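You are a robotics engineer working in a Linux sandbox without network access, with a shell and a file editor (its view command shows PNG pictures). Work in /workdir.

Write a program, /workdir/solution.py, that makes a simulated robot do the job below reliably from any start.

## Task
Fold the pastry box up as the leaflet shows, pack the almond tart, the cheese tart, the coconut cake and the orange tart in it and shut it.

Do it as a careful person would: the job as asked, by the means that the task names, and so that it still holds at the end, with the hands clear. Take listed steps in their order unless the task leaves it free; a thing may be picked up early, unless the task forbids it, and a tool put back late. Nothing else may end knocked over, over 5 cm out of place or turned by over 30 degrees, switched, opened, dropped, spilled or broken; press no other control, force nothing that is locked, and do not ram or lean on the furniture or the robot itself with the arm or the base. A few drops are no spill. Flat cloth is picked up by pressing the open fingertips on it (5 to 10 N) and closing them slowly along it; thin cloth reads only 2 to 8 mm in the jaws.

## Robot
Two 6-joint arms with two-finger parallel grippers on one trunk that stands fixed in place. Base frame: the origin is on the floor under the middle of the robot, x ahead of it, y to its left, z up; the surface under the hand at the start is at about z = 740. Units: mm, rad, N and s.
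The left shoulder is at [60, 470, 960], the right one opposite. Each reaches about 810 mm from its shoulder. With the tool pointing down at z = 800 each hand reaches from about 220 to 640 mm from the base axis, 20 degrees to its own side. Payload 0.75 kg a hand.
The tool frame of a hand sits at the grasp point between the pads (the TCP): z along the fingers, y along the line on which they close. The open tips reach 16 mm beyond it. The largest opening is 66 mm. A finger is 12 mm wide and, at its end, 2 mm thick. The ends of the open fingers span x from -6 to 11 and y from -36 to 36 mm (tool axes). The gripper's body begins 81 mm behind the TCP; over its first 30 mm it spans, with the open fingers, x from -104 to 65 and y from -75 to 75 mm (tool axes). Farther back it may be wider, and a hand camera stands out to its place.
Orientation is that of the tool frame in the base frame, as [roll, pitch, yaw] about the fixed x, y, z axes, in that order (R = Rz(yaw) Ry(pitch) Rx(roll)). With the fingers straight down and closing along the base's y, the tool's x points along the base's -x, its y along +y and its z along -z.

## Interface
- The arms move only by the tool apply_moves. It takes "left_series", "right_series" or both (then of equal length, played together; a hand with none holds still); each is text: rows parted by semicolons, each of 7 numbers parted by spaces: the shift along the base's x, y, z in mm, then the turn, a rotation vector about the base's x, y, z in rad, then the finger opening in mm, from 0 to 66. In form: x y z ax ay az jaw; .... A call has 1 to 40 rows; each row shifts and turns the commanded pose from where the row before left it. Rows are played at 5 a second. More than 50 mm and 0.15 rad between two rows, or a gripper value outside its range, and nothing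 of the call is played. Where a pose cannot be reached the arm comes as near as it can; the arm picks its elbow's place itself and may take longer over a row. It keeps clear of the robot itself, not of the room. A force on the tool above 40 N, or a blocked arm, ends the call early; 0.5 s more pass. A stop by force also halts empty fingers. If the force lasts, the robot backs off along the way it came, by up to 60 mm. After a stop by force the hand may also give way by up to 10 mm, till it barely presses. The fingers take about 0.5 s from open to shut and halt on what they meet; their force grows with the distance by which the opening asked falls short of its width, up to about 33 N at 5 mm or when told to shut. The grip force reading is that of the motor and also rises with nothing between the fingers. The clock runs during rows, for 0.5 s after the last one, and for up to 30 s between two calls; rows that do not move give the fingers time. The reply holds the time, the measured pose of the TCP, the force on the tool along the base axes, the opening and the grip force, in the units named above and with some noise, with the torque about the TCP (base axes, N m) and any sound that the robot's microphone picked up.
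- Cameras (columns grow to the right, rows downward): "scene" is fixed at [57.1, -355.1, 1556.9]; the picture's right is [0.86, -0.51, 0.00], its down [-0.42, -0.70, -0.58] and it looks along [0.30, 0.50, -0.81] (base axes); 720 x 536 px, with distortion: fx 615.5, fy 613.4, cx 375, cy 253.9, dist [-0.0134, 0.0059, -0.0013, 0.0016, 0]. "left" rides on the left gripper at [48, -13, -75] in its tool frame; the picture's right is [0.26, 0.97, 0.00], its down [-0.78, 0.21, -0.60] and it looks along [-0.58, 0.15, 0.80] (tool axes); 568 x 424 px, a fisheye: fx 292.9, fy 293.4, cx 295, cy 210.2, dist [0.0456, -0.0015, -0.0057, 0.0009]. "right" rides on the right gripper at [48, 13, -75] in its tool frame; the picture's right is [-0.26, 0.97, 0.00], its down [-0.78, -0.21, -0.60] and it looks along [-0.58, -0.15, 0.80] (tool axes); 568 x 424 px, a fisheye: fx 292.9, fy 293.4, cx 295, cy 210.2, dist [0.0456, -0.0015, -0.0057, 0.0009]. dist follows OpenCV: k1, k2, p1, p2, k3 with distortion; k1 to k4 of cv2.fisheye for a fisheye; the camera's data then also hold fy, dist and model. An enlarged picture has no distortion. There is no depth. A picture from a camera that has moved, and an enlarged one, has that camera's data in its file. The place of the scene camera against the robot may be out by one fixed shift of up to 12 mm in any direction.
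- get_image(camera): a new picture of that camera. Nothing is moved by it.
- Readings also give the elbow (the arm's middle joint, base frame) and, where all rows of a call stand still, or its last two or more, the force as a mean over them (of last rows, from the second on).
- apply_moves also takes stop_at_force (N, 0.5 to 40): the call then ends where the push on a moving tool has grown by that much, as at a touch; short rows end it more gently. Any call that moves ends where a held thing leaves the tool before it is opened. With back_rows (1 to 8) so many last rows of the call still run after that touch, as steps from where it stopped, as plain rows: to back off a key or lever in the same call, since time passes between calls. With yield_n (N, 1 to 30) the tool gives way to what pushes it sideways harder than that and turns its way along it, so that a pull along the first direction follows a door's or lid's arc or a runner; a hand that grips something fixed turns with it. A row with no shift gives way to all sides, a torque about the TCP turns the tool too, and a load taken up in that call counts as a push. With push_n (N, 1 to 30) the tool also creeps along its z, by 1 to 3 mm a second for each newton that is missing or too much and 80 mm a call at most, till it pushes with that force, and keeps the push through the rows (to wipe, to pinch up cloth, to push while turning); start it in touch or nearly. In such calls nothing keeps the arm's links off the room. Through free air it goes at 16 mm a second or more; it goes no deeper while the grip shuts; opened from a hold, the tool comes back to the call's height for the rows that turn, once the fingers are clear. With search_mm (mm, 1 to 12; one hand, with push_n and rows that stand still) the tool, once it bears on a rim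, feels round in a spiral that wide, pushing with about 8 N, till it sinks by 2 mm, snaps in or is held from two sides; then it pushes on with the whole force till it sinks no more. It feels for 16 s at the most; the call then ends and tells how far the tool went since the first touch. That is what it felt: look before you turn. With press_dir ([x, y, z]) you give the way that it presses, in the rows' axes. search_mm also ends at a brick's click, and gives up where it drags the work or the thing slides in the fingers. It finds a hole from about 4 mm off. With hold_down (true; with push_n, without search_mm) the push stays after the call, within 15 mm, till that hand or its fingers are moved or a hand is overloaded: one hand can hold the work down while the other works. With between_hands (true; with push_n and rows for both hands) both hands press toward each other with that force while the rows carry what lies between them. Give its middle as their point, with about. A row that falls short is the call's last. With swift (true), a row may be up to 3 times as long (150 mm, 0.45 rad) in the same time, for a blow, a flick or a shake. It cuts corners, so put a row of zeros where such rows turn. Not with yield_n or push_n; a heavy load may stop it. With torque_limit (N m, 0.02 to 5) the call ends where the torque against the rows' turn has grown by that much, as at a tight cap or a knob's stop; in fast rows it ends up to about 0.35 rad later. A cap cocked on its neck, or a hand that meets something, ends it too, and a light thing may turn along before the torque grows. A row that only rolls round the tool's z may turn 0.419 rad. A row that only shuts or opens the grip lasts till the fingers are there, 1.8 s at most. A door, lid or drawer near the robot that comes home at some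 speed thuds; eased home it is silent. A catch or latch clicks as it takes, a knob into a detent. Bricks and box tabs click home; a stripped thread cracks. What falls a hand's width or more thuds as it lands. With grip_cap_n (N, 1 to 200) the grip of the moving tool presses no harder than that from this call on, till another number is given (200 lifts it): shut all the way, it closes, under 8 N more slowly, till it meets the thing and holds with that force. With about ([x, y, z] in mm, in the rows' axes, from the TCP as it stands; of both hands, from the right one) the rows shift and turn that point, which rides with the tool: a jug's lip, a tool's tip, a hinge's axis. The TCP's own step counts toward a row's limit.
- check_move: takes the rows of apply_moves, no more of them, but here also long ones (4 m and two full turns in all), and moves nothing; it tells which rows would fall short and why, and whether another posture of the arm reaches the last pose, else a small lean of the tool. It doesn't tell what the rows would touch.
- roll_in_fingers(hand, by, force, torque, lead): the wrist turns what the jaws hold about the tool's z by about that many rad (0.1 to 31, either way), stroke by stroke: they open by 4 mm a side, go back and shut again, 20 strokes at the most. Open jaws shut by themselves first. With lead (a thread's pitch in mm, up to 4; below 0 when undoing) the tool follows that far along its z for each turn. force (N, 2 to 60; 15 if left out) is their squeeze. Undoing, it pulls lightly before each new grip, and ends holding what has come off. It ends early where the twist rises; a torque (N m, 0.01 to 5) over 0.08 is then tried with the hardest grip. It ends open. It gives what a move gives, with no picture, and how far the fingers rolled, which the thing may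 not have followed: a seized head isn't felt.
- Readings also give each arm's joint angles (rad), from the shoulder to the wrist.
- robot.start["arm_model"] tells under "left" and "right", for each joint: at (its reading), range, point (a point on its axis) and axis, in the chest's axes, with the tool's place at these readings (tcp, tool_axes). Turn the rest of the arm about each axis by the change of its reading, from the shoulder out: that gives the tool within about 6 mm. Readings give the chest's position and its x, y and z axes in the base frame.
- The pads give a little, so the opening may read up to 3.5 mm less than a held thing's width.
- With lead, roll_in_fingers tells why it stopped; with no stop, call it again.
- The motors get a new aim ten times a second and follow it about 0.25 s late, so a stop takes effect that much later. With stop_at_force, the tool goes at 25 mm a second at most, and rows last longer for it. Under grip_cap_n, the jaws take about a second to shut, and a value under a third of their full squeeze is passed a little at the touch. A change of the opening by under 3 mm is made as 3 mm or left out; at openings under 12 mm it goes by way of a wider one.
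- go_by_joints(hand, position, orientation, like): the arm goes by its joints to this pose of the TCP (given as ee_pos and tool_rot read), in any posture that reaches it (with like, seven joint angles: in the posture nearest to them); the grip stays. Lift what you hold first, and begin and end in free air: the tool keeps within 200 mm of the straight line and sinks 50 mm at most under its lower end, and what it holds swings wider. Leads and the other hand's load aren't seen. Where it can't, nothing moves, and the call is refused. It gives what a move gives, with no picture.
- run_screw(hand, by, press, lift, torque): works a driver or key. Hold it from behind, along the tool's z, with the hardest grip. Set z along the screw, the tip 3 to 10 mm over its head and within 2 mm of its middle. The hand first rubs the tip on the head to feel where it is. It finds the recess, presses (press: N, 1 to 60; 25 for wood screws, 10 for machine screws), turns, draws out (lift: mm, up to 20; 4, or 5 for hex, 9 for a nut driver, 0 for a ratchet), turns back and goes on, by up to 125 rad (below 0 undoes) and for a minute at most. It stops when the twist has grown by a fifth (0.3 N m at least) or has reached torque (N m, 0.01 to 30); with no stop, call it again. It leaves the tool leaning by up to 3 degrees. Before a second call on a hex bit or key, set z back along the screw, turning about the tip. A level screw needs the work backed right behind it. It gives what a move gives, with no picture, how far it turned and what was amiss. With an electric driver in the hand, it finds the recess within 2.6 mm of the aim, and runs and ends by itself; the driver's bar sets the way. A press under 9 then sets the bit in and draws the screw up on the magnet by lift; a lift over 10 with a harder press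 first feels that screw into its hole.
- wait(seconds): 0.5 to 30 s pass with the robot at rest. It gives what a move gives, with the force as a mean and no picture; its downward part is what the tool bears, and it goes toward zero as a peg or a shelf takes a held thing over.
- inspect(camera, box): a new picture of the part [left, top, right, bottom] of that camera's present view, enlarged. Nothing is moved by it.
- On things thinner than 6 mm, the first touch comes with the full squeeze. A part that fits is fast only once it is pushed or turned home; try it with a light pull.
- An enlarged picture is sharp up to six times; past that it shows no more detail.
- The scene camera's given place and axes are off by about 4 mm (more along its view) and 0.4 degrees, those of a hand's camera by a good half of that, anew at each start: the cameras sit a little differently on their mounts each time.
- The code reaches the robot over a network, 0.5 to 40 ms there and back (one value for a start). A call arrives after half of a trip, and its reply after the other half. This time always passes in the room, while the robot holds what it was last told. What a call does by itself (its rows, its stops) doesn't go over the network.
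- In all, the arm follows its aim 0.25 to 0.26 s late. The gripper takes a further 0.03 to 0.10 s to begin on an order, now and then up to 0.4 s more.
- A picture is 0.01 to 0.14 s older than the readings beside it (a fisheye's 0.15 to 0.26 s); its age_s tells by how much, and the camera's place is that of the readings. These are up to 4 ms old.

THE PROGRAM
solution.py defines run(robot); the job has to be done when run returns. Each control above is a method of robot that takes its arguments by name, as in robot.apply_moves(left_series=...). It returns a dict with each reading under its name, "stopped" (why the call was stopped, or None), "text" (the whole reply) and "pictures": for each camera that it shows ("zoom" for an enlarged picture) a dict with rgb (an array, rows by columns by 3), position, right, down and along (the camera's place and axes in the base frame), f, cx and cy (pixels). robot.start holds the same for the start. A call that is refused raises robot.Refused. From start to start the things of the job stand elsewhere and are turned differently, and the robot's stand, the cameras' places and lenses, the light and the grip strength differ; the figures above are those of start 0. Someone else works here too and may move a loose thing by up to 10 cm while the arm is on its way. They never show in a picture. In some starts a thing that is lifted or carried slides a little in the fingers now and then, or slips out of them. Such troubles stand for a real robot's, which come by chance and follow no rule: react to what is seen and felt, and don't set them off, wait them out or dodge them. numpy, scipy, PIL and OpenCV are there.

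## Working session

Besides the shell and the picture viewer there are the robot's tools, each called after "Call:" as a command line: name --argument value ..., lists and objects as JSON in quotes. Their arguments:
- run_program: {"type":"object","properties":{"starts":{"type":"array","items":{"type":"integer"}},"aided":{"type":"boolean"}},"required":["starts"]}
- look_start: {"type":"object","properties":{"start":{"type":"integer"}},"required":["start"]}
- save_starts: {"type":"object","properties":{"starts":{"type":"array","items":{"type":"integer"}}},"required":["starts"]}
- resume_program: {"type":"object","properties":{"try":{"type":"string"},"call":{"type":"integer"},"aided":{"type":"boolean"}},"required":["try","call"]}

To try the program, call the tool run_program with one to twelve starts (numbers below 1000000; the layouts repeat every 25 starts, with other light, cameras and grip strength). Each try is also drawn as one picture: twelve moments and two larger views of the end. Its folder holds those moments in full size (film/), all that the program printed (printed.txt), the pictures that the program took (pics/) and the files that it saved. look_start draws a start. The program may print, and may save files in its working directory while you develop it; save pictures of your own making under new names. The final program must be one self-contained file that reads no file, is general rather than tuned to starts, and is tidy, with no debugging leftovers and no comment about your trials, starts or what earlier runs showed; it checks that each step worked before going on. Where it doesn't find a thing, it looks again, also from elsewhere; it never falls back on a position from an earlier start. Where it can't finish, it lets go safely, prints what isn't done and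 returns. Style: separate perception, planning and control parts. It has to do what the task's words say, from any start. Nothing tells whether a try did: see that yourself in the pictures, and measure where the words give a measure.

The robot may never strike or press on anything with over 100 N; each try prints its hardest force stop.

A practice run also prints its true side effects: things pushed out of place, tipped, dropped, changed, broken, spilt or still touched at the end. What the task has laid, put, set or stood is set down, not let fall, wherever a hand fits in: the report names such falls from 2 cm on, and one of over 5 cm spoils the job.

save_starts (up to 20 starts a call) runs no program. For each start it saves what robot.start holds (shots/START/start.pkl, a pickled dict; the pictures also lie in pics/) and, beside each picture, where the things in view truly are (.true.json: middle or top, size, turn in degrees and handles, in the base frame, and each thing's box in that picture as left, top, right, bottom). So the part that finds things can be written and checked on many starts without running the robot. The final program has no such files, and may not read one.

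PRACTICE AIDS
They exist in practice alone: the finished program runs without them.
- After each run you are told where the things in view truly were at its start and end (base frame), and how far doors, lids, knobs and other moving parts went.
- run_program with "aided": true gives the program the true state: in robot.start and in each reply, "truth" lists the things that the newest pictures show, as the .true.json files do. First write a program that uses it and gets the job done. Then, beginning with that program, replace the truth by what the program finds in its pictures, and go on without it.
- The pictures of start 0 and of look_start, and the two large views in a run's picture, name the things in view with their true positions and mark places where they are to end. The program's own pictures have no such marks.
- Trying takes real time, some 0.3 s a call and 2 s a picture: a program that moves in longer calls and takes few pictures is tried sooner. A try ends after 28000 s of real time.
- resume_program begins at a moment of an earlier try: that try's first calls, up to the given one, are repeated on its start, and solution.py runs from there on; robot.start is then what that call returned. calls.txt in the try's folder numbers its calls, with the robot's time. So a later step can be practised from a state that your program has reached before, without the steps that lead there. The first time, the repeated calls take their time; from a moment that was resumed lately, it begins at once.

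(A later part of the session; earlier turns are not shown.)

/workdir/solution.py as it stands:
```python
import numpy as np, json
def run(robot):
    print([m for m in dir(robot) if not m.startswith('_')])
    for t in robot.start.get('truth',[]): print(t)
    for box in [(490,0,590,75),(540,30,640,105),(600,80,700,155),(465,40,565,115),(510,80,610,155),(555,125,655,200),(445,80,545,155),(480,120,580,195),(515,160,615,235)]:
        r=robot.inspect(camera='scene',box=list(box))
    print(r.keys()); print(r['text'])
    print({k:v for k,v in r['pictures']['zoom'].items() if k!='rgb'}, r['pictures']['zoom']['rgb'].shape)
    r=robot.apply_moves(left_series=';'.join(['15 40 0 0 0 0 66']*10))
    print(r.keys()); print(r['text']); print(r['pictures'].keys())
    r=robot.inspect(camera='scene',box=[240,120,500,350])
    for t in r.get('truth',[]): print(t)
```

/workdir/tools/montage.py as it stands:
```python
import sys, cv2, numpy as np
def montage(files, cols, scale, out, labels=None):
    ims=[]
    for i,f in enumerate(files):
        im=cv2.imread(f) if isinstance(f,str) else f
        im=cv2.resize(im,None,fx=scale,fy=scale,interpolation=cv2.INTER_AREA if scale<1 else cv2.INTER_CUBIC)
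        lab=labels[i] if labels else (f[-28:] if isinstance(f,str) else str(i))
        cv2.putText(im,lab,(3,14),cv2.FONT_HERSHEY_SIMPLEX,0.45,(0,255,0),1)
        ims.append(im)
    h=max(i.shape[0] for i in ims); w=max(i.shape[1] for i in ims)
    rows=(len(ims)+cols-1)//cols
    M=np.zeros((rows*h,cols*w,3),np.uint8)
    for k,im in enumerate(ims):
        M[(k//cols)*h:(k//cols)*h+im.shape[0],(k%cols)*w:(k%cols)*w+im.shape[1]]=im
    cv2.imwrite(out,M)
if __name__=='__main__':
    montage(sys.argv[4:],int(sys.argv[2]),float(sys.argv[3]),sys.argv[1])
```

Call:
run_program --starts '[3]' --aided true

```text
start 3: the program ran to its end; ended at 3 s after 11 calls; force stops 0; side effects: none; picture: runs/003_start3/film.png
truly, at the start (base frame, mm): pastry box middle [356.0, 138.0, 741.0], turned -75.0 degrees; almond tart middle [341.0, -297.0, 755.0], turned 82.0 degrees; pastry box inside top [360.0, 139.0, 743.0], turned -75.0 degrees; cheese tart middle [430.0, -310.0, 755.0], turned 122.0 degrees; coconut cake middle [355.0, -198.0, 755.0], turned 162.0 degrees; orange tart middle [444.0, -211.0, 755.0], turned -158.0 degrees; small baking tray middle [392.0, -254.0, 745.0], turned -8.0 degrees; red staff t-shirt middle [438.0, -487.0, 784.0], its own corners (two of the hem, then the upper outer ends) [[429.0, -393.0, 744.0], [457.0, -497.0, 742.0], [308.0, -406.0, 752.0], [497.0, -417.0, 741.0]], the middle of its top edge [405.0, -598.0, 745.0], 12% lying open; pastry box right front ear middle [293.0, -3.0, 741.0], turned to -0.0 degrees (shut 90.0, open 0.0); pastry box front wall middle [262.0, 113.0, 741.0], turned to 0.0 degrees (shut 90.0, open 0.0); pastry box right outer wall middle [387.0, 18.0, 741.0], turned to 0.0 degrees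 (shut 90.0, open 0.0); pastry box right wall top middle [396.0, -15.0, 741.0], turned to 0.0 degrees (shut 90.0, open 0.0); pastry box right inner wall middle [404.0, -47.0, 741.0], turned to 0.0 degrees (shut 90.0, open 0.0); pastry box right back ear middle [479.0, 46.0, 741.0], turned to 0.0 degrees (shut 90.0, open 0.0); pastry box left front ear middle [233.0, 229.0, 741.0], turned to -0.0 degrees (shut 90.0, open 0.0); pastry box back wall middle [450.0, 162.0, 741.0], turned to -0.0 degrees (shut 90.0, open 0.0)
truly, at the end (base frame, mm): pastry box middle [356.0, 138.0, 741.0], turned -75.0 degrees; almond tart middle [341.0, -297.0, 755.0], turned 82.0 degrees; pastry box inside top [360.0, 139.0, 743.0], turned -75.0 degrees; cheese tart middle [430.0, -310.0, 755.0], turned 122.0 degrees; coconut cake middle [355.0, -198.0, 755.0], turned 162.0 degrees; orange tart middle [444.0, -211.0, 755.0], turned -158.0 degrees; small baking tray middle [392.0, -254.0, 745.0], turned -8.0 degrees; red staff t-shirt middle [438.0, -487.0, 784.0], its own corners (two of the hem, then the upper outer ends) [[429.0, -393.0, 744.0], [457.0, -497.0, 742.0], [308.0, -406.0, 752.0], [497.0, -417.0, 741.0]], the middle of its top edge [405.0, -598.0, 745.0], 12% lying open; pastry box left back ear middle [418.0, 278.0, 741.0], turned to 0.0 degrees (shut 90.0, open 0.0); pastry box left lid wing middle [517.0, 288.0, 741.0], turned to 0.0 degrees (shut 90.0, open 0.0); pastry box left inner wall middle [307.0, 323.0, 741.0], turned to 0.0 degrees (shut 90.0, open 0.0); pastry box left wall top middle [316.0, 290.0, 741.0], turned to 0.0 degrees (shut 90.0, open 0.0); pastry box left outer wall middle [324.0, 258.0, 741.0], turned to 0.0 degrees (shut 90.0, open 0.0);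 pastry box right inner wall middle [404.0, -47.0, 741.0], turned to 0.0 degrees (shut 90.0, open 0.0); pastry box lid middle [542.0, 186.0, 741.0], turned to 0.0 degrees (shut 90.0, open 0.0); pastry box back wall middle [450.0, 162.0, 741.0], turned to -0.0 degrees (shut 90.0, open 0.0)
truly, parts that move: pastry box right front ear turns from 90 (shut) to 0 (open) degrees: -0 at the start, -0 to -0 on the way, -0 at the end; pastry box front wall turns from 90 (shut) to 0 (open) degrees: 0 at the start, 0 to 0 on the way, 0 at the end; pastry box right outer wall turns from 90 (shut) to 0 (open) degrees: 0 at the start, 0 to 0 on the way, 0 at the end; pastry box right wall top turns from 90 (shut) to 0 (open) degrees: 0 at the start, 0 to 0 on the way, 0 at the end; pastry box right inner wall turns from 90 (shut) to 0 (open) degrees: 0 at the start, 0 to 0 on the way, 0 at the end; pastry box right back ear turns from 90 (shut) to 0 (open) degrees: 0 at the start, 0 to 0 on the way, 0 at the end; pastry box left front ear turns from 90 (shut) to 0 (open) degrees: -0 at the start, -0 to -0 on the way, -0 at the end; pastry box back wall turns from 90 (shut) to 0 (open) degrees: -0 at the start, -0 to -0 on the way, -0 at the end
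, 755.0], 'size': [52.0, 52.0, 22.0], 'yaw': 122.0, 'tilt': 0, 'foot_top_z': [744.0, 765.0]}
{'name': 'coconut cake', 'centre': [355.0, -198.0, 755.0], 'size': [52.0, 52.0, 22.0], 'yaw': 162.0, 'tilt': 0, 'foot_top_z': [744.0, 765.0]}
{'name': 'orange tart', 'centre': [444.0, -211.0, 755.0], 'size': [52.0, 52.0, 22.0], 'yaw': -158.0, 'tilt': 0, 'foot_top_z': [744.0, 765.0]}
{'name': 'small baking tray', 'centre': [392.0, -254.0, 745.0], 'size': [200.0, 220.0, 10.0], 'yaw': -8.0, 'tilt': 0, 'foot_top_z': [740.0, 750.0]}
{'name': 'red staff t-shirt', 'centre': [438.0, -487.0, 784.0], 'corners': [[509.0, -396.0, 743.0], [290.0, -423.0, 747.0], [336.0, -571.0, 742.0], [513.0, -551.0, 801.0]], 'top_z': 884.0, 'own_corners': [[429.0, -393.0, 744.0], [457.0, -497.0, 742.0], [308.0, -406.0, 752.0], [497.0, -417.0, 741.0]], 'lies_open': 0.12, 'neck': [405.0, -598.0, 745.0]}
{'name': 'pastry box left back ear', 'centre': [418.0, 278.0, 741.0], 'handles': [[408.0, 301.0, 741.0]], 'moves': 'turns', 'axis': [0.97, 0.25, 0.0], 'pivot': [427.0, 249.0, 741.0], 'now': 0.0, 'shut_open': [90.0, 0.0]}
{'name': 'pastry box left lid wing', 'centre': [517.0, 288.0, 741.0], 'handles': [[526.0, 312.0, 741.0]], 'moves': 'turns', 'axis': [0.97, 0.25, 0.0], 'pivot': [519.0, 265.0, 741.0], 'now': 0.0, 'shut_open': [90.0, 0.0]}
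{'name': 'pastry box left inner wall', 'centre': [307.0, 323.0, 741.0], 'handles': [[302.0, 344.0, 741.0]], 'moves': 'turns', 'axis': [0.97, 0.25, 0.0], 'pivot': [315.0, 293.0, 741.0], 'now': 0.0, 'shut_open': [90.0, 0.0]}
{'name': 'pastry box left wall top', 'centre': [316.0, 290.0, 741.0], 'moves': 'turns', 'axis': [0.97, 0.25, 0.0], 'pivot': [317.0, 287.0, 741.0], 'now': 0.0, 'shut_open': [90.0, 0.0]}
{'name': 'pastry box left outer wall', 'centre': [324.0, 258.0, 741.0], 'moves': 'turns', 'axis': [0.97, 0.25, 0.0], 'pivot': [332.0, 228.0, 741.0], 'now': 0.0, 'shut_open': [90.0, 0.0]}
{'name': 'pastry box right inner wall', 'centre': [404.0, -47.0, 741.0], 'handles': [[410.0, -69.0, 741.0]], 'moves': 'turns', 'axis': [-0.97, -0.25, 0.0], 'pivot': [396.0, -18.0, 741.0], 'now': 0.0, 'shut_open': [90.0, 0.0]}
{'name': 'pastry box lid', 'centre': [542.0, 186.0, 741.0], 'moves': 'turns', 'axis': [0.25, -0.97, 0.0], 'pivot': [479.0, 170.0, 741.0], 'now': 0.0, 'shut_open': [90.0, 0.0]}
{'name': 'pastry box back wall', 'centre': [450.0, 162.0, 741.0], 'moves': 'turns', 'axis': [0.25, -0.97, 0.0], 'pivot': [420.0, 154.0, 741.0], 'now': -0.0, 'shut_open': [90.0, 0.0]}
```

```bash
cd /workdir; ls runs/003_start3 runs/003_start3/*/; grep -v "^{'name" runs/003_start3/printed.txt | cut -c1-600; cat runs/003_start3/calls.txt | cut -c1-200; python3 tools/montage.py /tmp/m1.png 3 0.8 $(ls runs/003_start3/pics/*zoom*.png | head -9)
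```

```text
runs/003_start3:
calls.txt
film
film.png
pics
printed.txt
solution.py

runs/003_start3/film/:
00_0s.png
01_0s.png
02_0s.png
03_0s.png
04_0s.png
05_0s.png
06_3s.png
07_3s.png
08_3s.png
09_3s.png
10_3s.png
11_3s.png

runs/003_start3/pics/:
000_left.json
000_left.png
000_right.json
000_right.png
000_scene.json
000_scene.png
001_zoom.json
001_zoom.png
002_zoom.json
002_zoom.png
003_zoom.json
003_zoom.png
004_zoom.json
004_zoom.png
005_zoom.json
005_zoom.png
006_zoom.json
006_zoom.png
007_zoom.json
007_zoom.png
008_zoom.json
008_zoom.png
009_zoom.json
009_zoom.png
011_zoom.json
011_zoom.png
['Refused', 'start']
dict_keys(['stopped', 'text', '7.18 times; it has an f, cx and cy of its own', 'truth', 'pictures'])
7.18 times; it has an f, cx and cy of its own
{'position': array([  56.6, -347.8, 1604. ]), 'right': array([ 0.8138, -0.5812,  0.    ]), 'down': array([-0.4892, -0.6851, -0.5397]), 'along': array([ 0.3137,  0.4392, -0.8418]), 'f': 4008.7, 'cx': -1003.3, 'cy': 675.4, 'age_s': 0.023} (540, 720, 3)
dict_keys(['stopped', 'text', 'time', 'left_ee_pos', 'left_tool_rot', 'left_contact_force', 'left_ft_torque', 'left_opening', 'left_finger_force', 'left_joint angles', 'left_elbow', 'right_ee_pos', 'right_tool_rot', 'right_contact_force', 'right_ft_torque', 'right_opening', 'right_finger_force', 'right_joint angles', 'right_elbow', "left joints allow a turn about the tool's z of", 'chest position', 'chest axes', 'truth', 'pictures'])
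time: 2.9
left_ee_pos: [434.5, 433.3, 1045.8]
left_tool_rot: [3.14, -0.018, -3.142]
left_contact_force: [-10.7, 1.9, -4.4]
left_ft_torque: [0.04, -0.03, -0.01]
left_opening: 66.0
left_finger_force: 0.2
left_joint angles: [0.098, 0.07, 0.0, 1.534, 0.0, 1.557, 0.096]
left_elbow: [139.9, 462.0, 1255.1]
right_ee_pos: [366.9, -314.9, 1017.4]
right_tool_rot: [-3.138, -0.011, -3.138]
right_contact_force: [2.9, 1.7, 2.3]
right_ft_torque: [-0.18, 0.24, 0.03]
right_opening: 66.0
right_finger_force: 0.1
right_joint angles: [0.466, -0.033, 0.0, 1.754, 0.002, 1.433, 0.463]
right_elbow: [103.9, -448.0, 1261.9]
left joints allow a turn about the tool's z of: [3.142, -2.967]
chest position: [0.1, -0.0, 960.0]
chest axes: [[1.0, 0.0, 0.0], [0.0, 1.0, 0.0], [0.0, 0.0, 1.0]]
dict_keys([])
1 0.0 s inspect
2 0.1 s inspect
3 0.1 s inspect
4 0.2 s inspect
5 0.2 s inspect
6 0.2 s inspect
7 0.3 s inspect
8 0.3 s inspect
9 0.4 s inspect
10 2.9 s apply_moves
11 2.9 s inspect
```

View /tmp/m1.png

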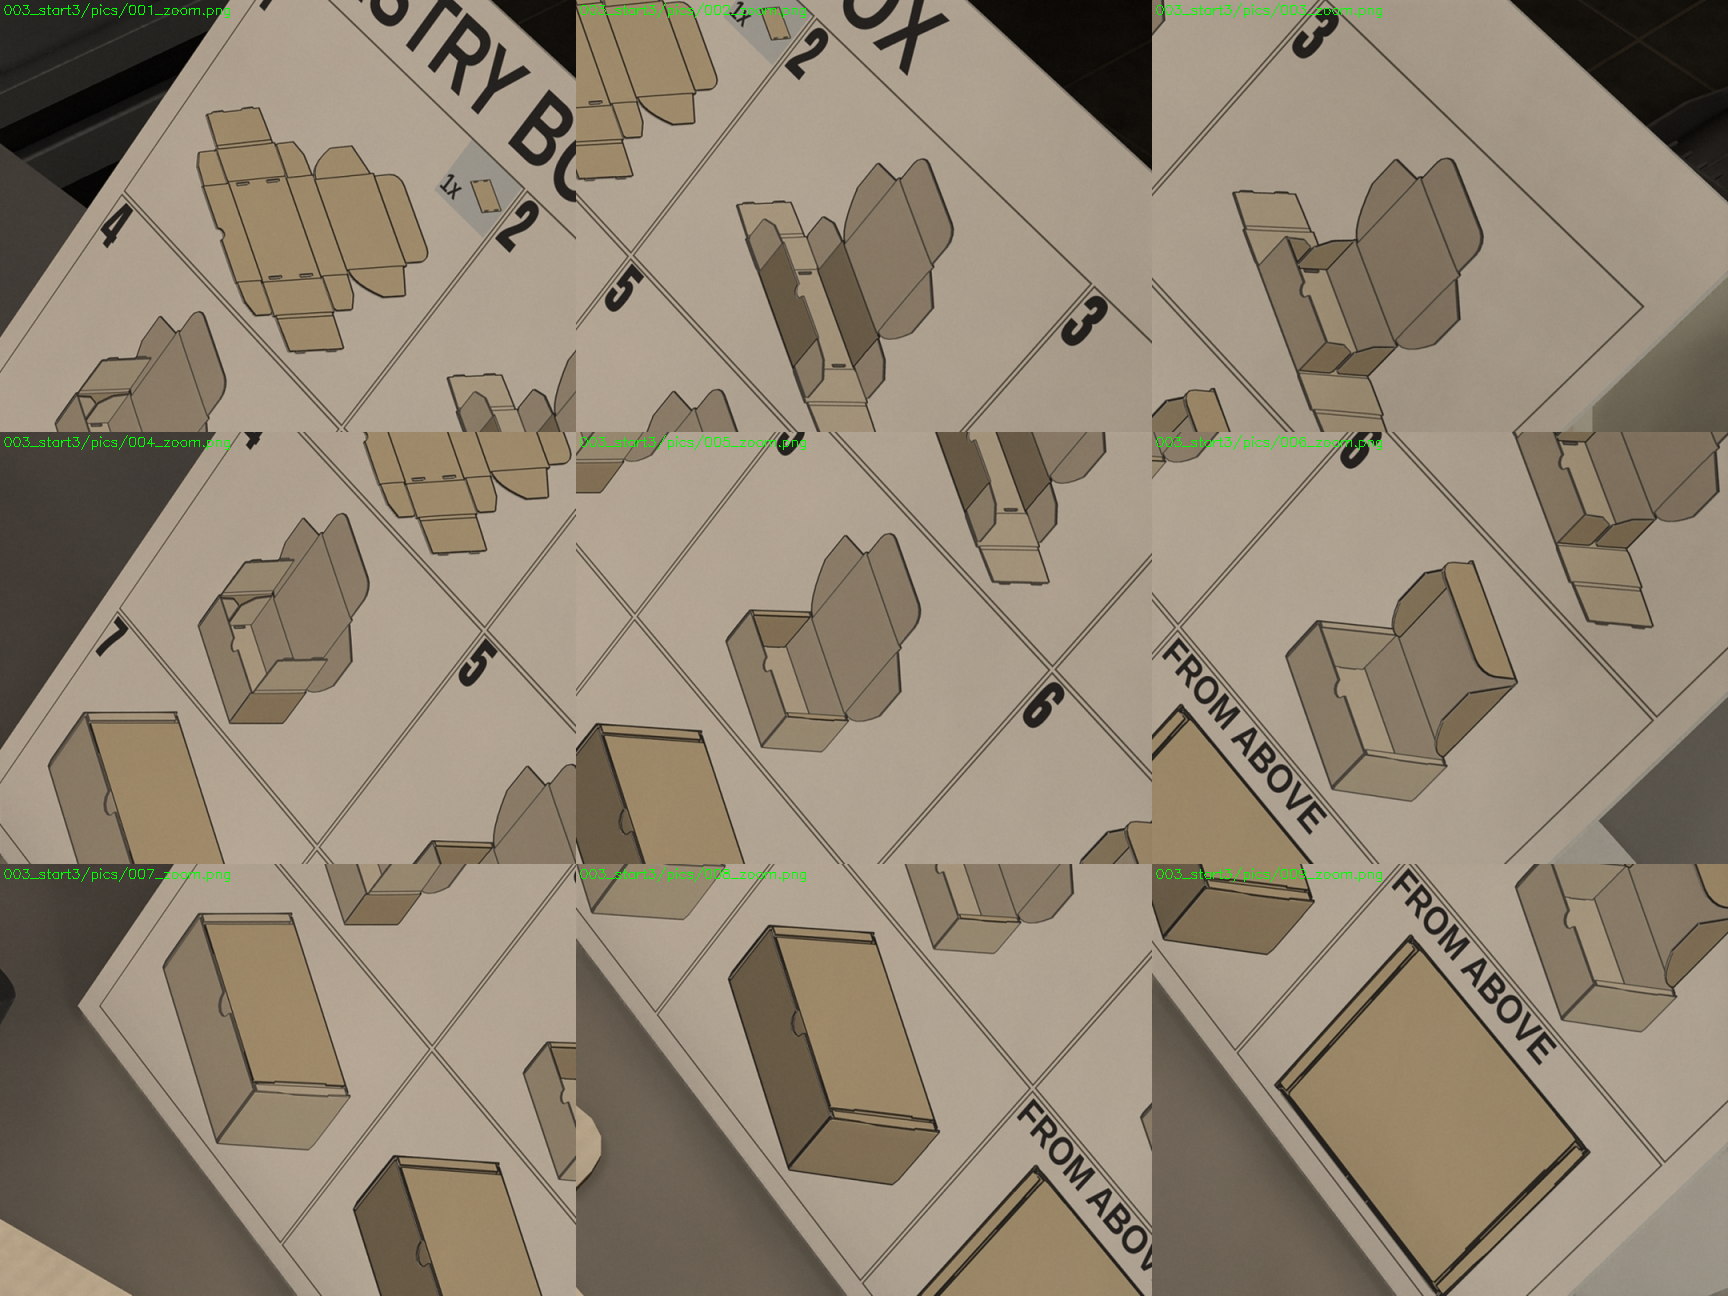

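View /workdir/runs/003_start3/pics/011_zoom.png

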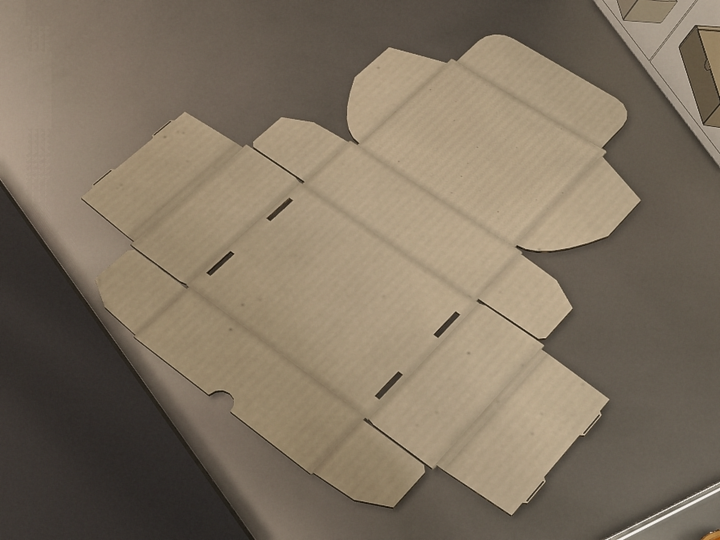

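View /workdir/runs/003_start3/film.png

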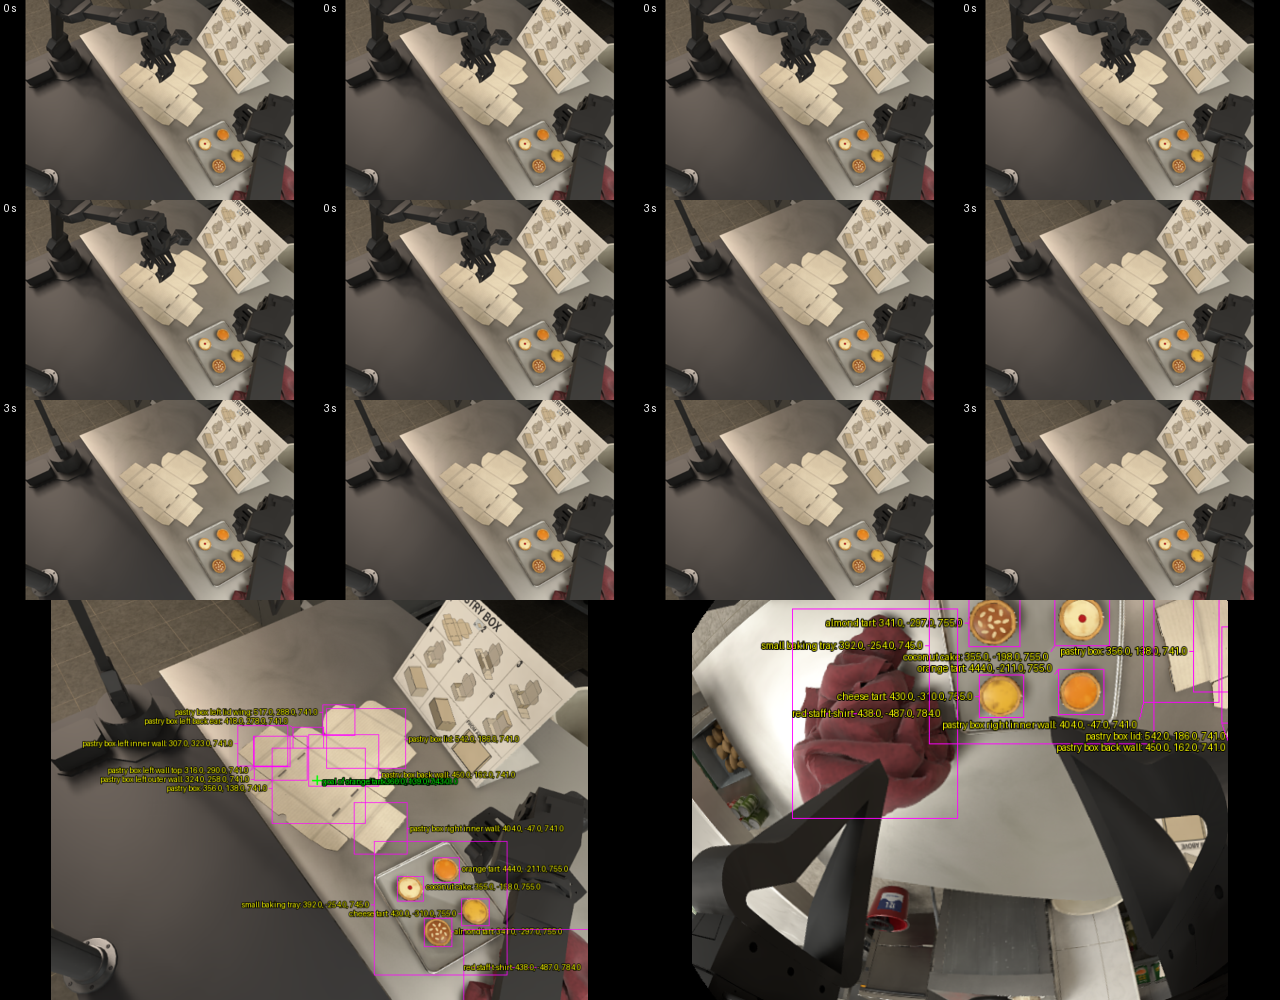

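```bash
cd /workdir; cat > tools/common.py <<'E'
import json,pickle,glob,numpy as np,cv2
def truth(s):
    T={}
    for c in ['scene','left','right']:
        for t in json.load(open(f'/workdir/shots/{s}/pics/000_{c}.true.json'))['things']: T[t['name']]=t
    return T
def start(s): return pickle.load(open(f'/workdir/shots/{s}/start.pkl','rb'))
def loadpic(f):
    p=json.load(open(f.replace('.png','.json'))); p['rgb']=cv2.imread(f)[:,:,::-1].copy(); return p
def project(p,X):
    X=np.asarray(X,float); R=np.array([p['right'],p['down'],p['along']],float)
    c=(X-np.array(p['position'],float))@R.T
    x,y,z=c[...,0],c[...,1],c[...,2]
    m=p.get('model')
    if m=='fisheye':
        r=np.hypot(x,y)+1e-9; th=np.arctan2(r,z); k=p['dist']; t2=th*th
        d=th*(1+t2*(k[0]+t2*(k[1]+t2*(k[2]+t2*k[3])))); a,b=x/r*d,y/r*d
    else:
        a,b=x/z,y/z
        if m=='radial':
            k1,k2,p1,p2,k3=p['dist']; r2=a*a+b*b; g=1+r2*(k1+r2*(k2+r2*k3))
            a,b=a*g+2*p1*a*b+p2*(r2+2*a*a),b*g+p1*(r2+2*b*b)+2*p2*a*b
    return np.stack([p['f']*a+p['cx'],p.get('fy',p['f'])*b+p['cy']],-1)
def ortho(p,c,ang,xr,yr,res,z):
    xs=np.arange(xr[1],xr[0],-res); ys=np.arange(yr[1],yr[0],-res)
    X,Y=np.meshgrid(xs,ys,indexing='ij'); ca,sa=np.cos(ang),np.sin(ang)
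    P=np.stack([c[0]+ca*X-sa*Y,c[1]+sa*X+ca*Y,np.full(X.shape,float(z))],-1)
    uv=project(p,P).astype(np.float32)
    return cv2.remap(p['rgb'],uv[...,0],uv[...,1],cv2.INTER_CUBIC)
E
cd tools; python3 - <<'E'
from common import *
acc={}
for s in range(25):
    T=truth(s); b=T['pastry box']; a=np.radians(b['yaw']+90); R=np.array([[np.cos(a),np.sin(a)],[-np.sin(a),np.cos(a)]])
    for n,t in T.items():
        if 'pivot' in t:
            c=np.array(b['centre'][:2])
            acc.setdefault(n,[]).append(np.r_[R@(np.array(t['pivot'][:2])-c),t['pivot'][2],R@(np.array(t['centre'][:2])-c),t['centre'][2],t['now'],t['shut_open']])
for n,v in sorted(acc.items()): print(n,len(v),np.round(np.mean(v,0),1))
p=loadpic('/workdir/runs/003_start3/pics/011_zoom.png')
im=ortho(p,(356,138),np.radians(15),(-150,330),(-240,240),0.4,742.5)
cv2.imwrite('/tmp/o.png',im[:,:,::-1])
from montage import montage
ims=[]
for s in [0,2,3,4,9,12,13,19]:
    d=start(s); im=ortho(d['pictures']['scene'],(0,0),0,(0,1000),(-700,800),2,740)[:,:,::-1].copy()
    for x in range(0,1000,100): cv2.line(im,(0,(1000-x)//2),(10,(1000-x)//2),(0,255,255),1); cv2.putText(im,str(x),(12,(1000-x)//2),0,0.35,(0,255,255))
    for y in range(-700,800,100): cv2.line(im,((800-y)//2,490),((800-y)//2,500),(0,255,255),1); cv2.putText(im,str(y),((800-y)//2-10,485),0,0.35,(0,255,255))
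    ims.append(im)
montage(ims,2,0.9,'/tmp/m1.png',[str(s) for s in [0,2,3,4,9,12,13,19]])
E
```

```text
pastry box back wall 24 [ 6.64e+01 -1.00e-01  7.41e+02  9.72e+01 -2.00e-01  7.41e+02  0.00e+00
  9.00e+01  0.00e+00]
pastry box front wall 23 [-6.64e+01  2.00e-01  7.41e+02 -9.67e+01  2.00e-01  7.41e+02  0.00e+00
  9.00e+01  0.00e+00]
pastry box left back ear 9 [ 97.6  89.9 741.   95.6 119.7 741.    0.   90.    0. ]
pastry box left front ear 13 [-97.6  90.3 741.  -95.4 120.  741.    0.   90.    0. ]
pastry box left inner wall 1 [ 1.00e-01  1.61e+02  7.41e+02 -5.00e-01  1.91e+02  7.41e+02  0.00e+00
  9.00e+01  0.00e+00]
pastry box left lid wing 4 [190.7  81.9 741.  194.4 104.8 741.    0.   90.    0. ]
pastry box left outer wall 18 [1.000e-01 9.330e+01 7.410e+02 3.000e-01 1.238e+02 7.410e+02 0.000e+00
 9.000e+01 0.000e+00]
pastry box left wall top 5 [-1.000e-01  1.543e+02  7.410e+02 -3.000e-01  1.577e+02  7.410e+02
  0.000e+00  9.000e+01  0.000e+00]
pastry box lid 11 [1.276e+02 2.000e-01 7.410e+02 1.925e+02 2.000e-01 7.410e+02 0.000e+00
 9.000e+01 0.000e+00]
pastry box right back ear 21 [  97.5  -90.1  741.    95.5 -119.9  741.     0.    90.     0. ]
pastry box right front ear 18 [ -98.   -89.7  741.   -96.4 -119.6  741.     0.    90.     0. ]
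pastry box right inner wall 17 [-6.000e-01 -1.610e+02  7.410e+02 -6.000e-01 -1.911e+02  7.410e+02
  0.000e+00  9.000e+01  0.000e+00]
pastry box right lid wing 8 [ 190.8  -81.9  741.   194.3 -104.6  741.     0.    90.     0. ]
pastry box right outer wall 24 [-3.00e-01 -9.32e+01  7.41e+02 -3.00e-01 -1.24e+02  7.41e+02  0.00e+00
  9.00e+01  0.00e+00]
pastry box right wall top 23 [-4.000e-01 -1.543e+02  7.410e+02 -4.000e-01 -1.578e+02  7.410e+02
  0.000e+00  9.000e+01  0.000e+00]
pastry box tuck flap 1 [2.566e+02 2.000e-01 7.410e+02 2.835e+02 0.000e+00 7.410e+02 0.000e+00
 9.000e+01 0.000e+00]
```

View /tmp/o.png

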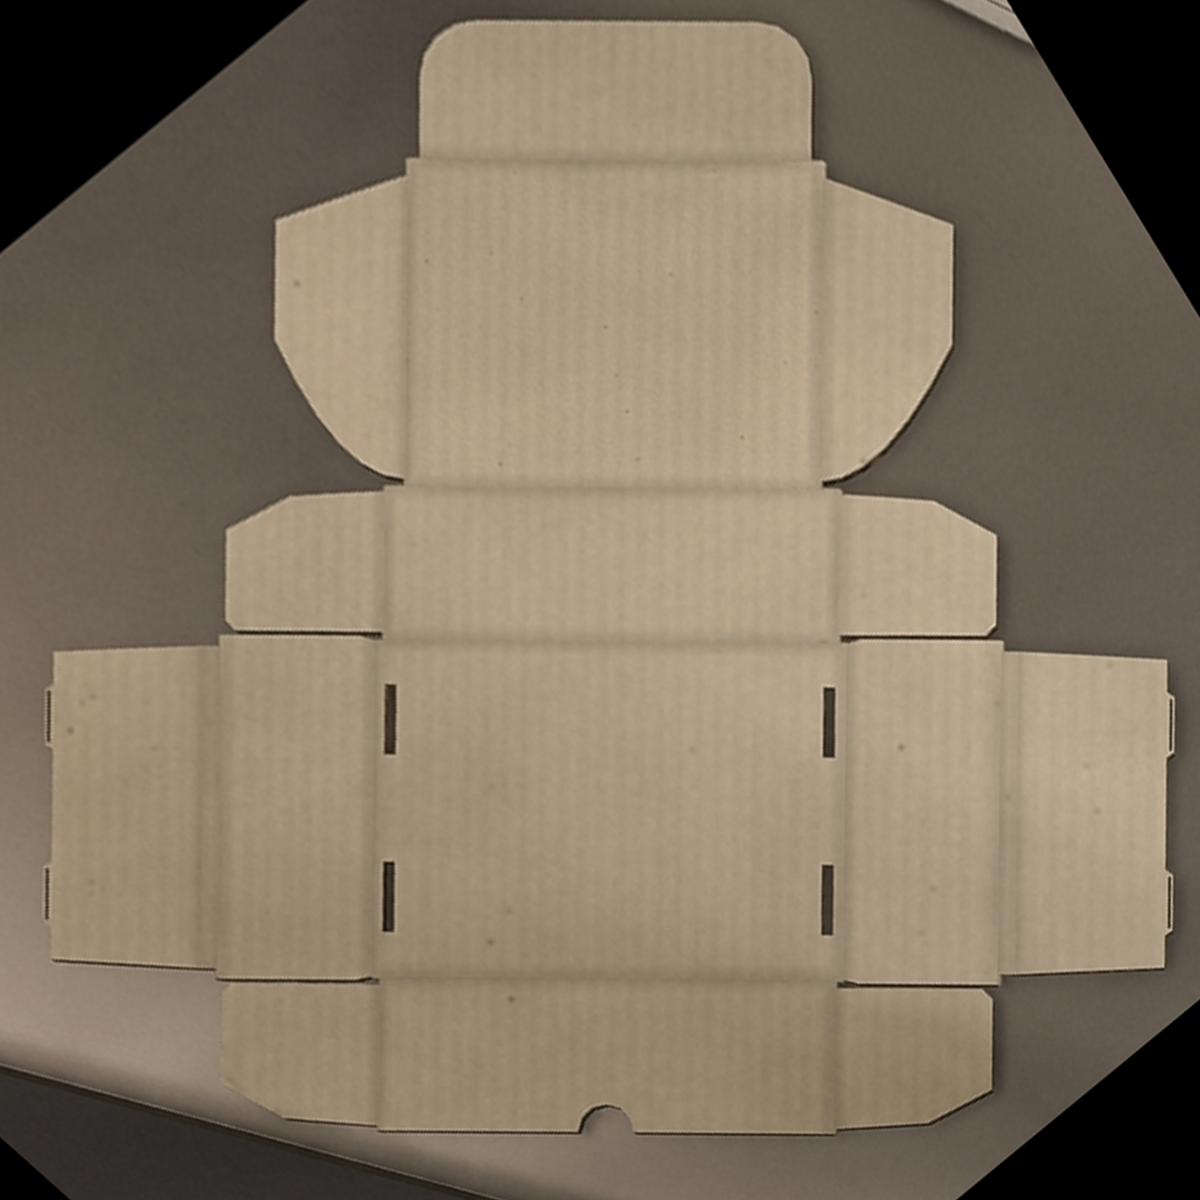

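View /tmp/m1.png

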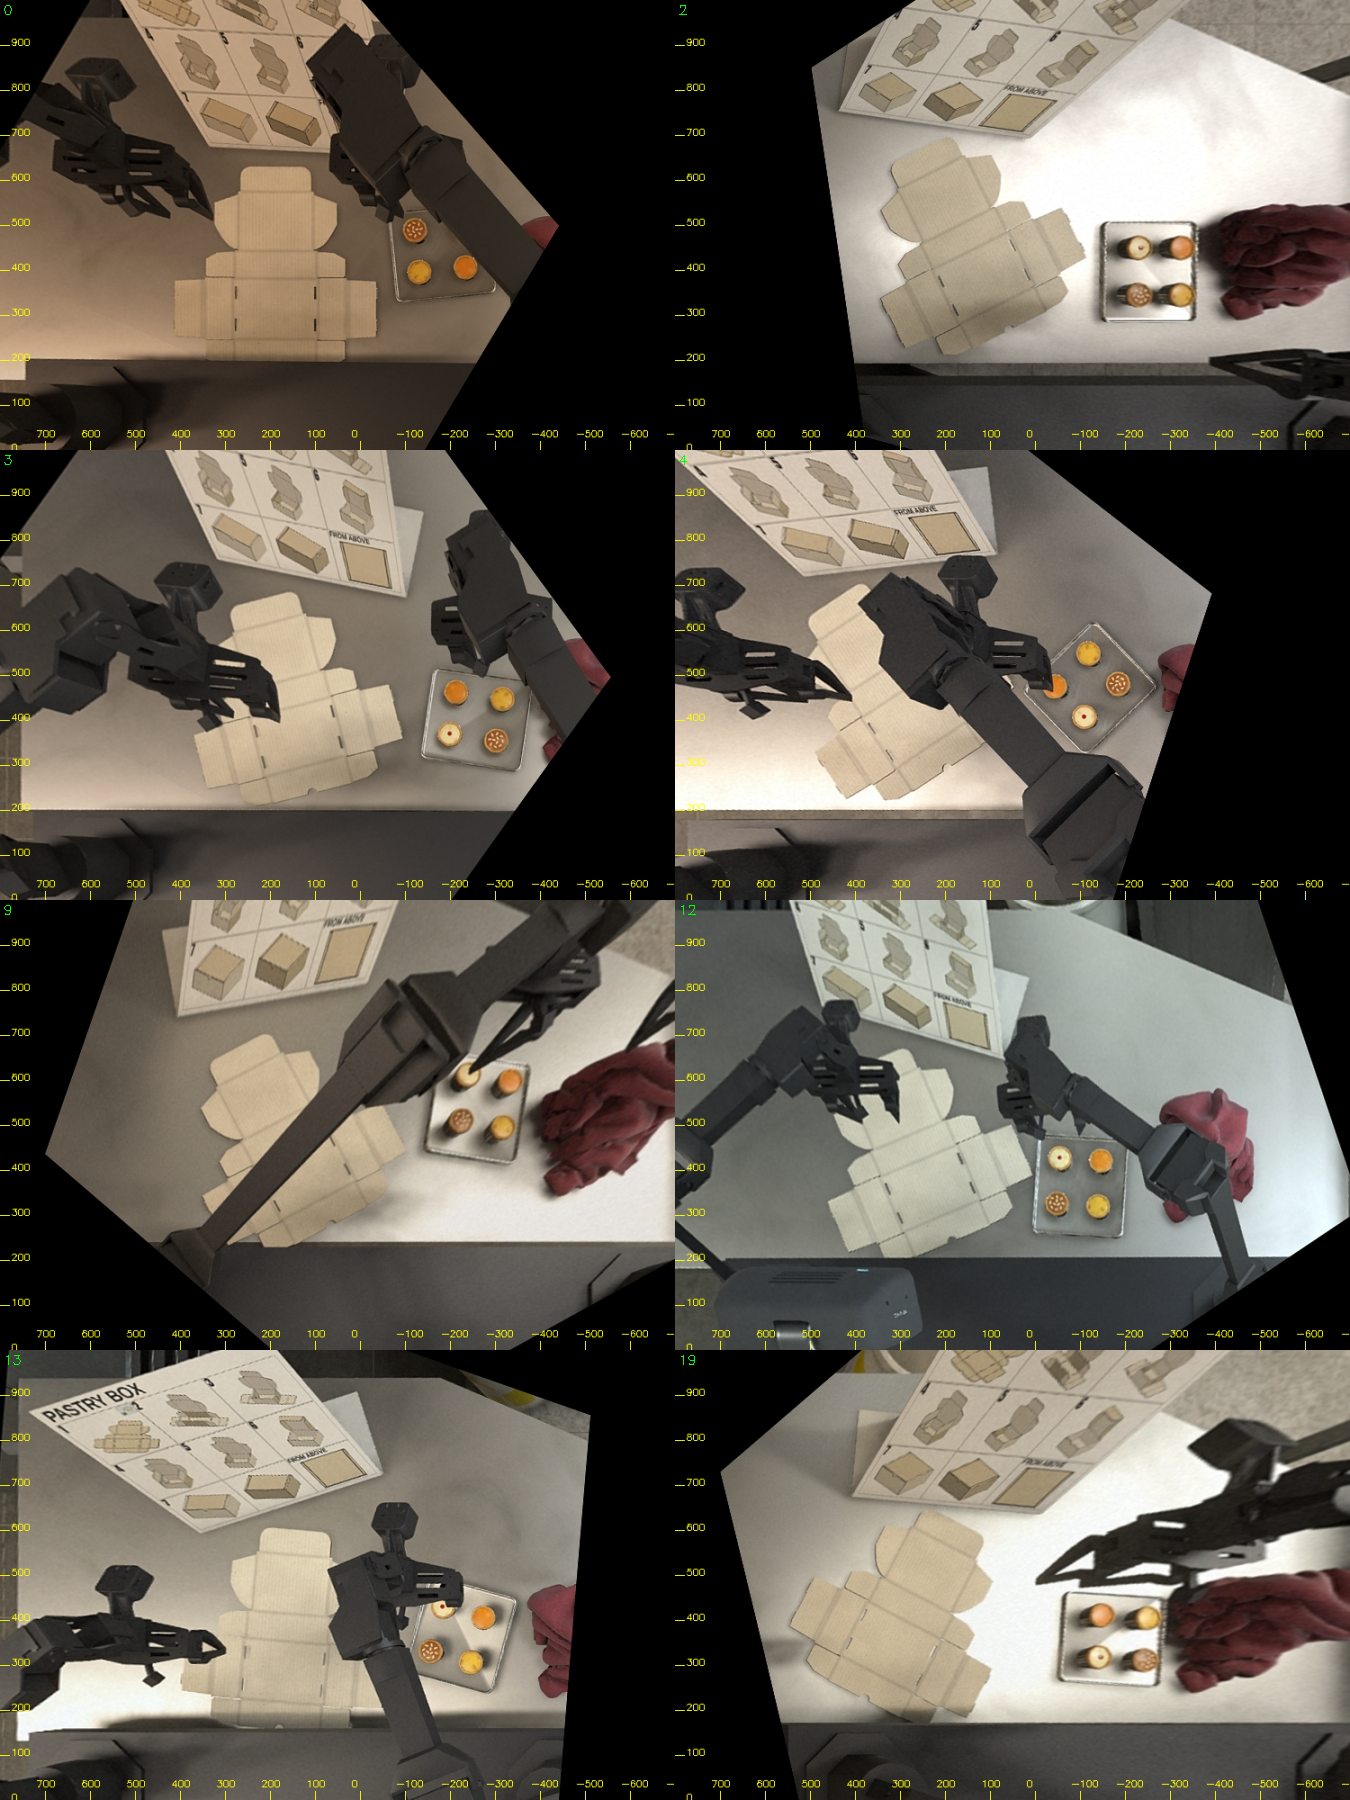

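```bash
cd /workdir; mkdir -p dev; cat > dev/lib0.py <<'E'
import numpy as np, pickle, time
from scipy.spatial.transform import Rotation as Rot
np.set_printoptions(precision=1,suppress=True,linewidth=200)
def rv(v): return Rot.from_rotvec(np.asarray(v,float)).as_matrix()
def rlog(R): return Rot.from_matrix(R).as_rotvec()
def Rx(a): return rv([a,0,0])
def Ry(a): return rv([0,a,0])
def Rz(a): return rv([0,0,a])
D=np.radians
DOWN=np.diag([-1.,1,-1])
def unit(v): v=np.asarray(v,float); return v/np.linalg.norm(v)
def orient(heading,tilt=0,roll=0):
    "tool z leans by tilt toward heading (deg); roll about tool z"
    return Rz(D(heading))@Ry(-D(tilt))@DOWN@Rz(D(roll))
SH={'left':np.array([60.,470,960]),'right':np.array([60.,-470,960])}
SG={'left':-1,'right':1}
LO=np.array([-3.054,-1.815,0.035,-3.054,-1.8326,-3.054]);HI=np.array([3.054,1.2217,3.1067,3.054,2.199,3.054])
def fk(h,q,full=False):
    s=SG[h]; R0=Rz(s*q[0]); R1=R0@Ry(q[1]); e=SH[h]+R1@[59.55,0,300]; R2=R1@Ry(q[2]); w=e+R2@[0,0,300]
    R3=R2@Rz(s*q[3]); R4=R3@Ry(q[4]); R5=R4@Rz(s*q[5]); p=w+R5@[0,0,199.7]
    if full: return p,R5,[SH[h],SH[h],e,w,w,w],[s*R0[:,2],R1[:,1],R2[:,1],s*R3[:,2],R4[:,1],s*R5[:,2]]
    return p,R5
def ik(h,p,R,like=None):
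    s=SG[h]; w=p-R[:,2]*199.7-SH[h]; a=np.arctan2(w[1],w[0]); r=np.hypot(w[0],w[1]); d=np.hypot(r,w[2]); L=np.hypot(59.55,300); o=np.arctan2(59.55,300)
    if d>L+300: return None
    b=np.arccos((L*L+d*d-9e4)/(2*L*d)); g=np.arccos((d*d-L*L-9e4)/(600*L))
    q1=np.arctan2(r,w[2])-b-o; q2=g+o; M=(Rz(a)@Ry(q1+q2)).T@R
    q4=np.arccos(np.clip(M[2,2],-1,1)); q3=np.arctan2(M[1,2],M[0,2]); q5=np.arctan2(M[2,1],-M[2,0])
    wr=lambda x:(x+np.pi)%(2*np.pi)-np.pi
    A=np.array([s*a,q1,q2,s*q3,q4,s*q5]); B=np.array([s*a,q1,q2,s*wr(q3+np.pi),-q4,s*wr(q5+np.pi)])
    if like is not None and np.abs(B-like).sum()<np.abs(A-like).sum(): return B
    return A
class Bot:
    def __init__(s,robot,cmd=None):
        s.r=robot; s.last=robot.start; s.log=[]; s.n=0; s.T={}
        s.cmd=cmd or {h:[*s.meas(h),min(66,s.last[h+'_opening'])] for h in SH}
        s.tr(robot.start)
    def tr(s,r):
        for t in r.get('truth',[]): s.T[t['name'].replace('pastry box ','')]=t
    def meas(s,h): return np.array(s.last[h+'_ee_pos']),Rot.from_euler('xyz',s.last[h+'_tool_rot']).as_matrix()
    def q(s,h): return np.delete(s.last[h+'_joint angles'],2)
    def rows(s,h,way,v,w):
        p,R,j=s.cmd[h]; out=[]
        for t in way:
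            P=p if t[0] is None else np.asarray(t[0],float); Q=R if len(t)<2 or t[1] is None else t[1]; J=j if len(t)<3 else t[2]
            r=rlog(Q@R.T); n=int(max(1,np.ceil(np.linalg.norm(P-p)/v),np.ceil(np.linalg.norm(r)/w)))
            out+=[np.r_[(P-p)/n,r/n,j+(J-j)*(k+1)/n] for k in range(n)]; p,R,j=P,Q,J
        s.cmd[h]=[p,R,j]; return out
    def go(s,left=None,right=None,v=35,w=0.13,**kw):
        rows={h:s.rows(h,x,v,w) for h,x in (('left',left),('right',right)) if x}
        n=max(map(len,rows.values()))
        for h in rows: rows[h]+=[np.r_[np.zeros(6),s.cmd[h][2]]]*(n-len(rows[h]))
        for i in range(0,n,40):
            s.last=s.r.apply_moves(**{h+'_series':';'.join(' '.join('%.5f'%x for x in r) for r in rows[h][i:i+40]) for h in rows},**kw); s.n+=1
            extra=[l for l in s.last['text'].split('\n') if not l.startswith(('time','left_','right_','chest','left joints','right joints'))]
            if s.last['stopped'] or extra: print('call',s.n,'STOP',s.last['stopped'],extra)
            if s.last['stopped']: break
        s.log.append((s.n,'go',{h:list(c) for h,c in s.cmd.items()},{k:v for k,v in s.last.items() if k not in('pictures','text')}))
        return s.last
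    def pic(s,cam,box=None):
        r=s.r.get_image(camera=cam) if box is None else s.r.inspect(camera=cam,box=[int(b) for b in box]); s.n+=1; s.tr(r)
        s.log.append((s.n,cam if box is None else 'zoom',{h:list(c) for h,c in s.cmd.items()},{k:v for k,v in s.last.items() if k not in('pictures','text','truth')},r.get('truth')))
        return list(r['pictures'].values())[0]
    def show(s,h,tag=''):
        p,R=s.meas(h); print(s.n,tag,h,'p',p,'err',p-s.cmd[h][0],'rot',np.degrees(rlog(R@s.cmd[h][1].T)),'F',s.last[h+'_contact_force'],'jaw',s.last[h+'_opening'],s.last[h+'_finger_force'])
    def save(s): pickle.dump(s.log,open('log.pkl','wb'))
def project(p,X):
    X=np.asarray(X,float); R=np.array([p['right'],p['down'],p['along']],float)
    c=(X-np.array(p['position'],float))@R.T
    return np.stack([p['f']*c[...,0]/c[...,2]+p['cx'],p['f']*c[...,1]/c[...,2]+p['cy']],-1)
def zbox(p,X,half):
    u,v=project(p,X); h=half*p['f']/np.linalg.norm(np.array(X)-p['position'])
    return [max(0,u-h*4/3),max(0,v-h),min(719,u+h*4/3),min(535,v+h)]
E
cat > dev/e1.py <<'E'
def run(robot):
    import os
    print(os.getcwd(), os.path.exists('/workdir/dev/lib0.py'))
    t0=time.time()
    b=Bot(robot); sc=robot.start['pictures']['scene']
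    rng=np.random.default_rng(0)
    b.go(right=[([330,-420,1050],)])
    for hd,tilt,roll,p in [(0,0,0,(400,150,950)),(-45,0,0,(400,150,880)),(-90,0,0,(380,120,880)),(-135,0,0,(380,120,880)),(-180,0,0,(380,140,880)),(-90,30,0,(380,160,850)),(-90,50,0,(380,220,850)),(-90,40,80,(380,200,850)),(-45,30,0,(380,180,850)),(-60,40,-80,(380,180,850)),(0,30,0,(420,150,850)),(0,-25,0,(380,150,850)),(45,0,0,(380,150,850)),(90,0,0,(380,150,850)),(90,25,0,(380,150,850)),(0,0,0,(500,200,850)),(0,0,0,(400,150,950))]:
        b.go(left=[(p,orient(hd,tilt,roll)),(None,),(None,)]); b.show('left'); b.pic('left')
        print('   fk',fk('left',b.q('left'))[0]-b.meas('left')[0], np.degrees(b.q('left')-ik('left',*b.cmd['left'][:2],b.q('left'))).round(2).tolist())
    print('real',time.time()-t0,'sim',b.last['time'])
    b.go(left=[([400,500,1000],DOWN)])
    for hd,tilt,roll,p in [(0,0,0,(380,0,950)),(60,0,0,(380,20,880)),(60,20,0,(380,80,880)),(60,40,0,(380,100,850)),(60,55,0,(380,100,850)),(70,40,80,(380,100,850)),(70,40,0,(380,100,900)),(70,40,-80,(380,100,850)),(100,30,0,(340,80,850)),(30,30,0,(420,60,850)),(140,0,0,(380,20,880))]:
        b.go(right=[(p,orient(hd,tilt,roll)),(None,),(None,)]); b.show('right'); b.pic('right')
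        print('   fk',fk('right',b.q('right'))[0]-b.meas('right')[0], np.degrees(b.q('right')-ik('right',*b.cmd['right'][:2],b.q('right'))).round(2).tolist())
    b.go(right=[([380,0,1000],DOWN),([330,-420,1050],)])
    for hd,tilt,roll,jaw in [(-30,90,60,66),(-30,90,60,0),(-30,90,-30,0),(-30,90,15,30)]:
        R=orient(hd,tilt,roll); p=np.array([420,50,900.])
        b.go(left=[(p,R,jaw),(None,),(None,)]); b.show('left'); b.pic('scene',zbox(sc,p-R[:,2]*40,55)); b.pic('scene',zbox(sc,p-R[:,2]*110,140)); b.pic('left')
    print('real',time.time()-t0,'sim',b.last['time'])
    b.save()
E
cat dev/lib0.py dev/e1.py > solution.py
```

```text
(no output)
```

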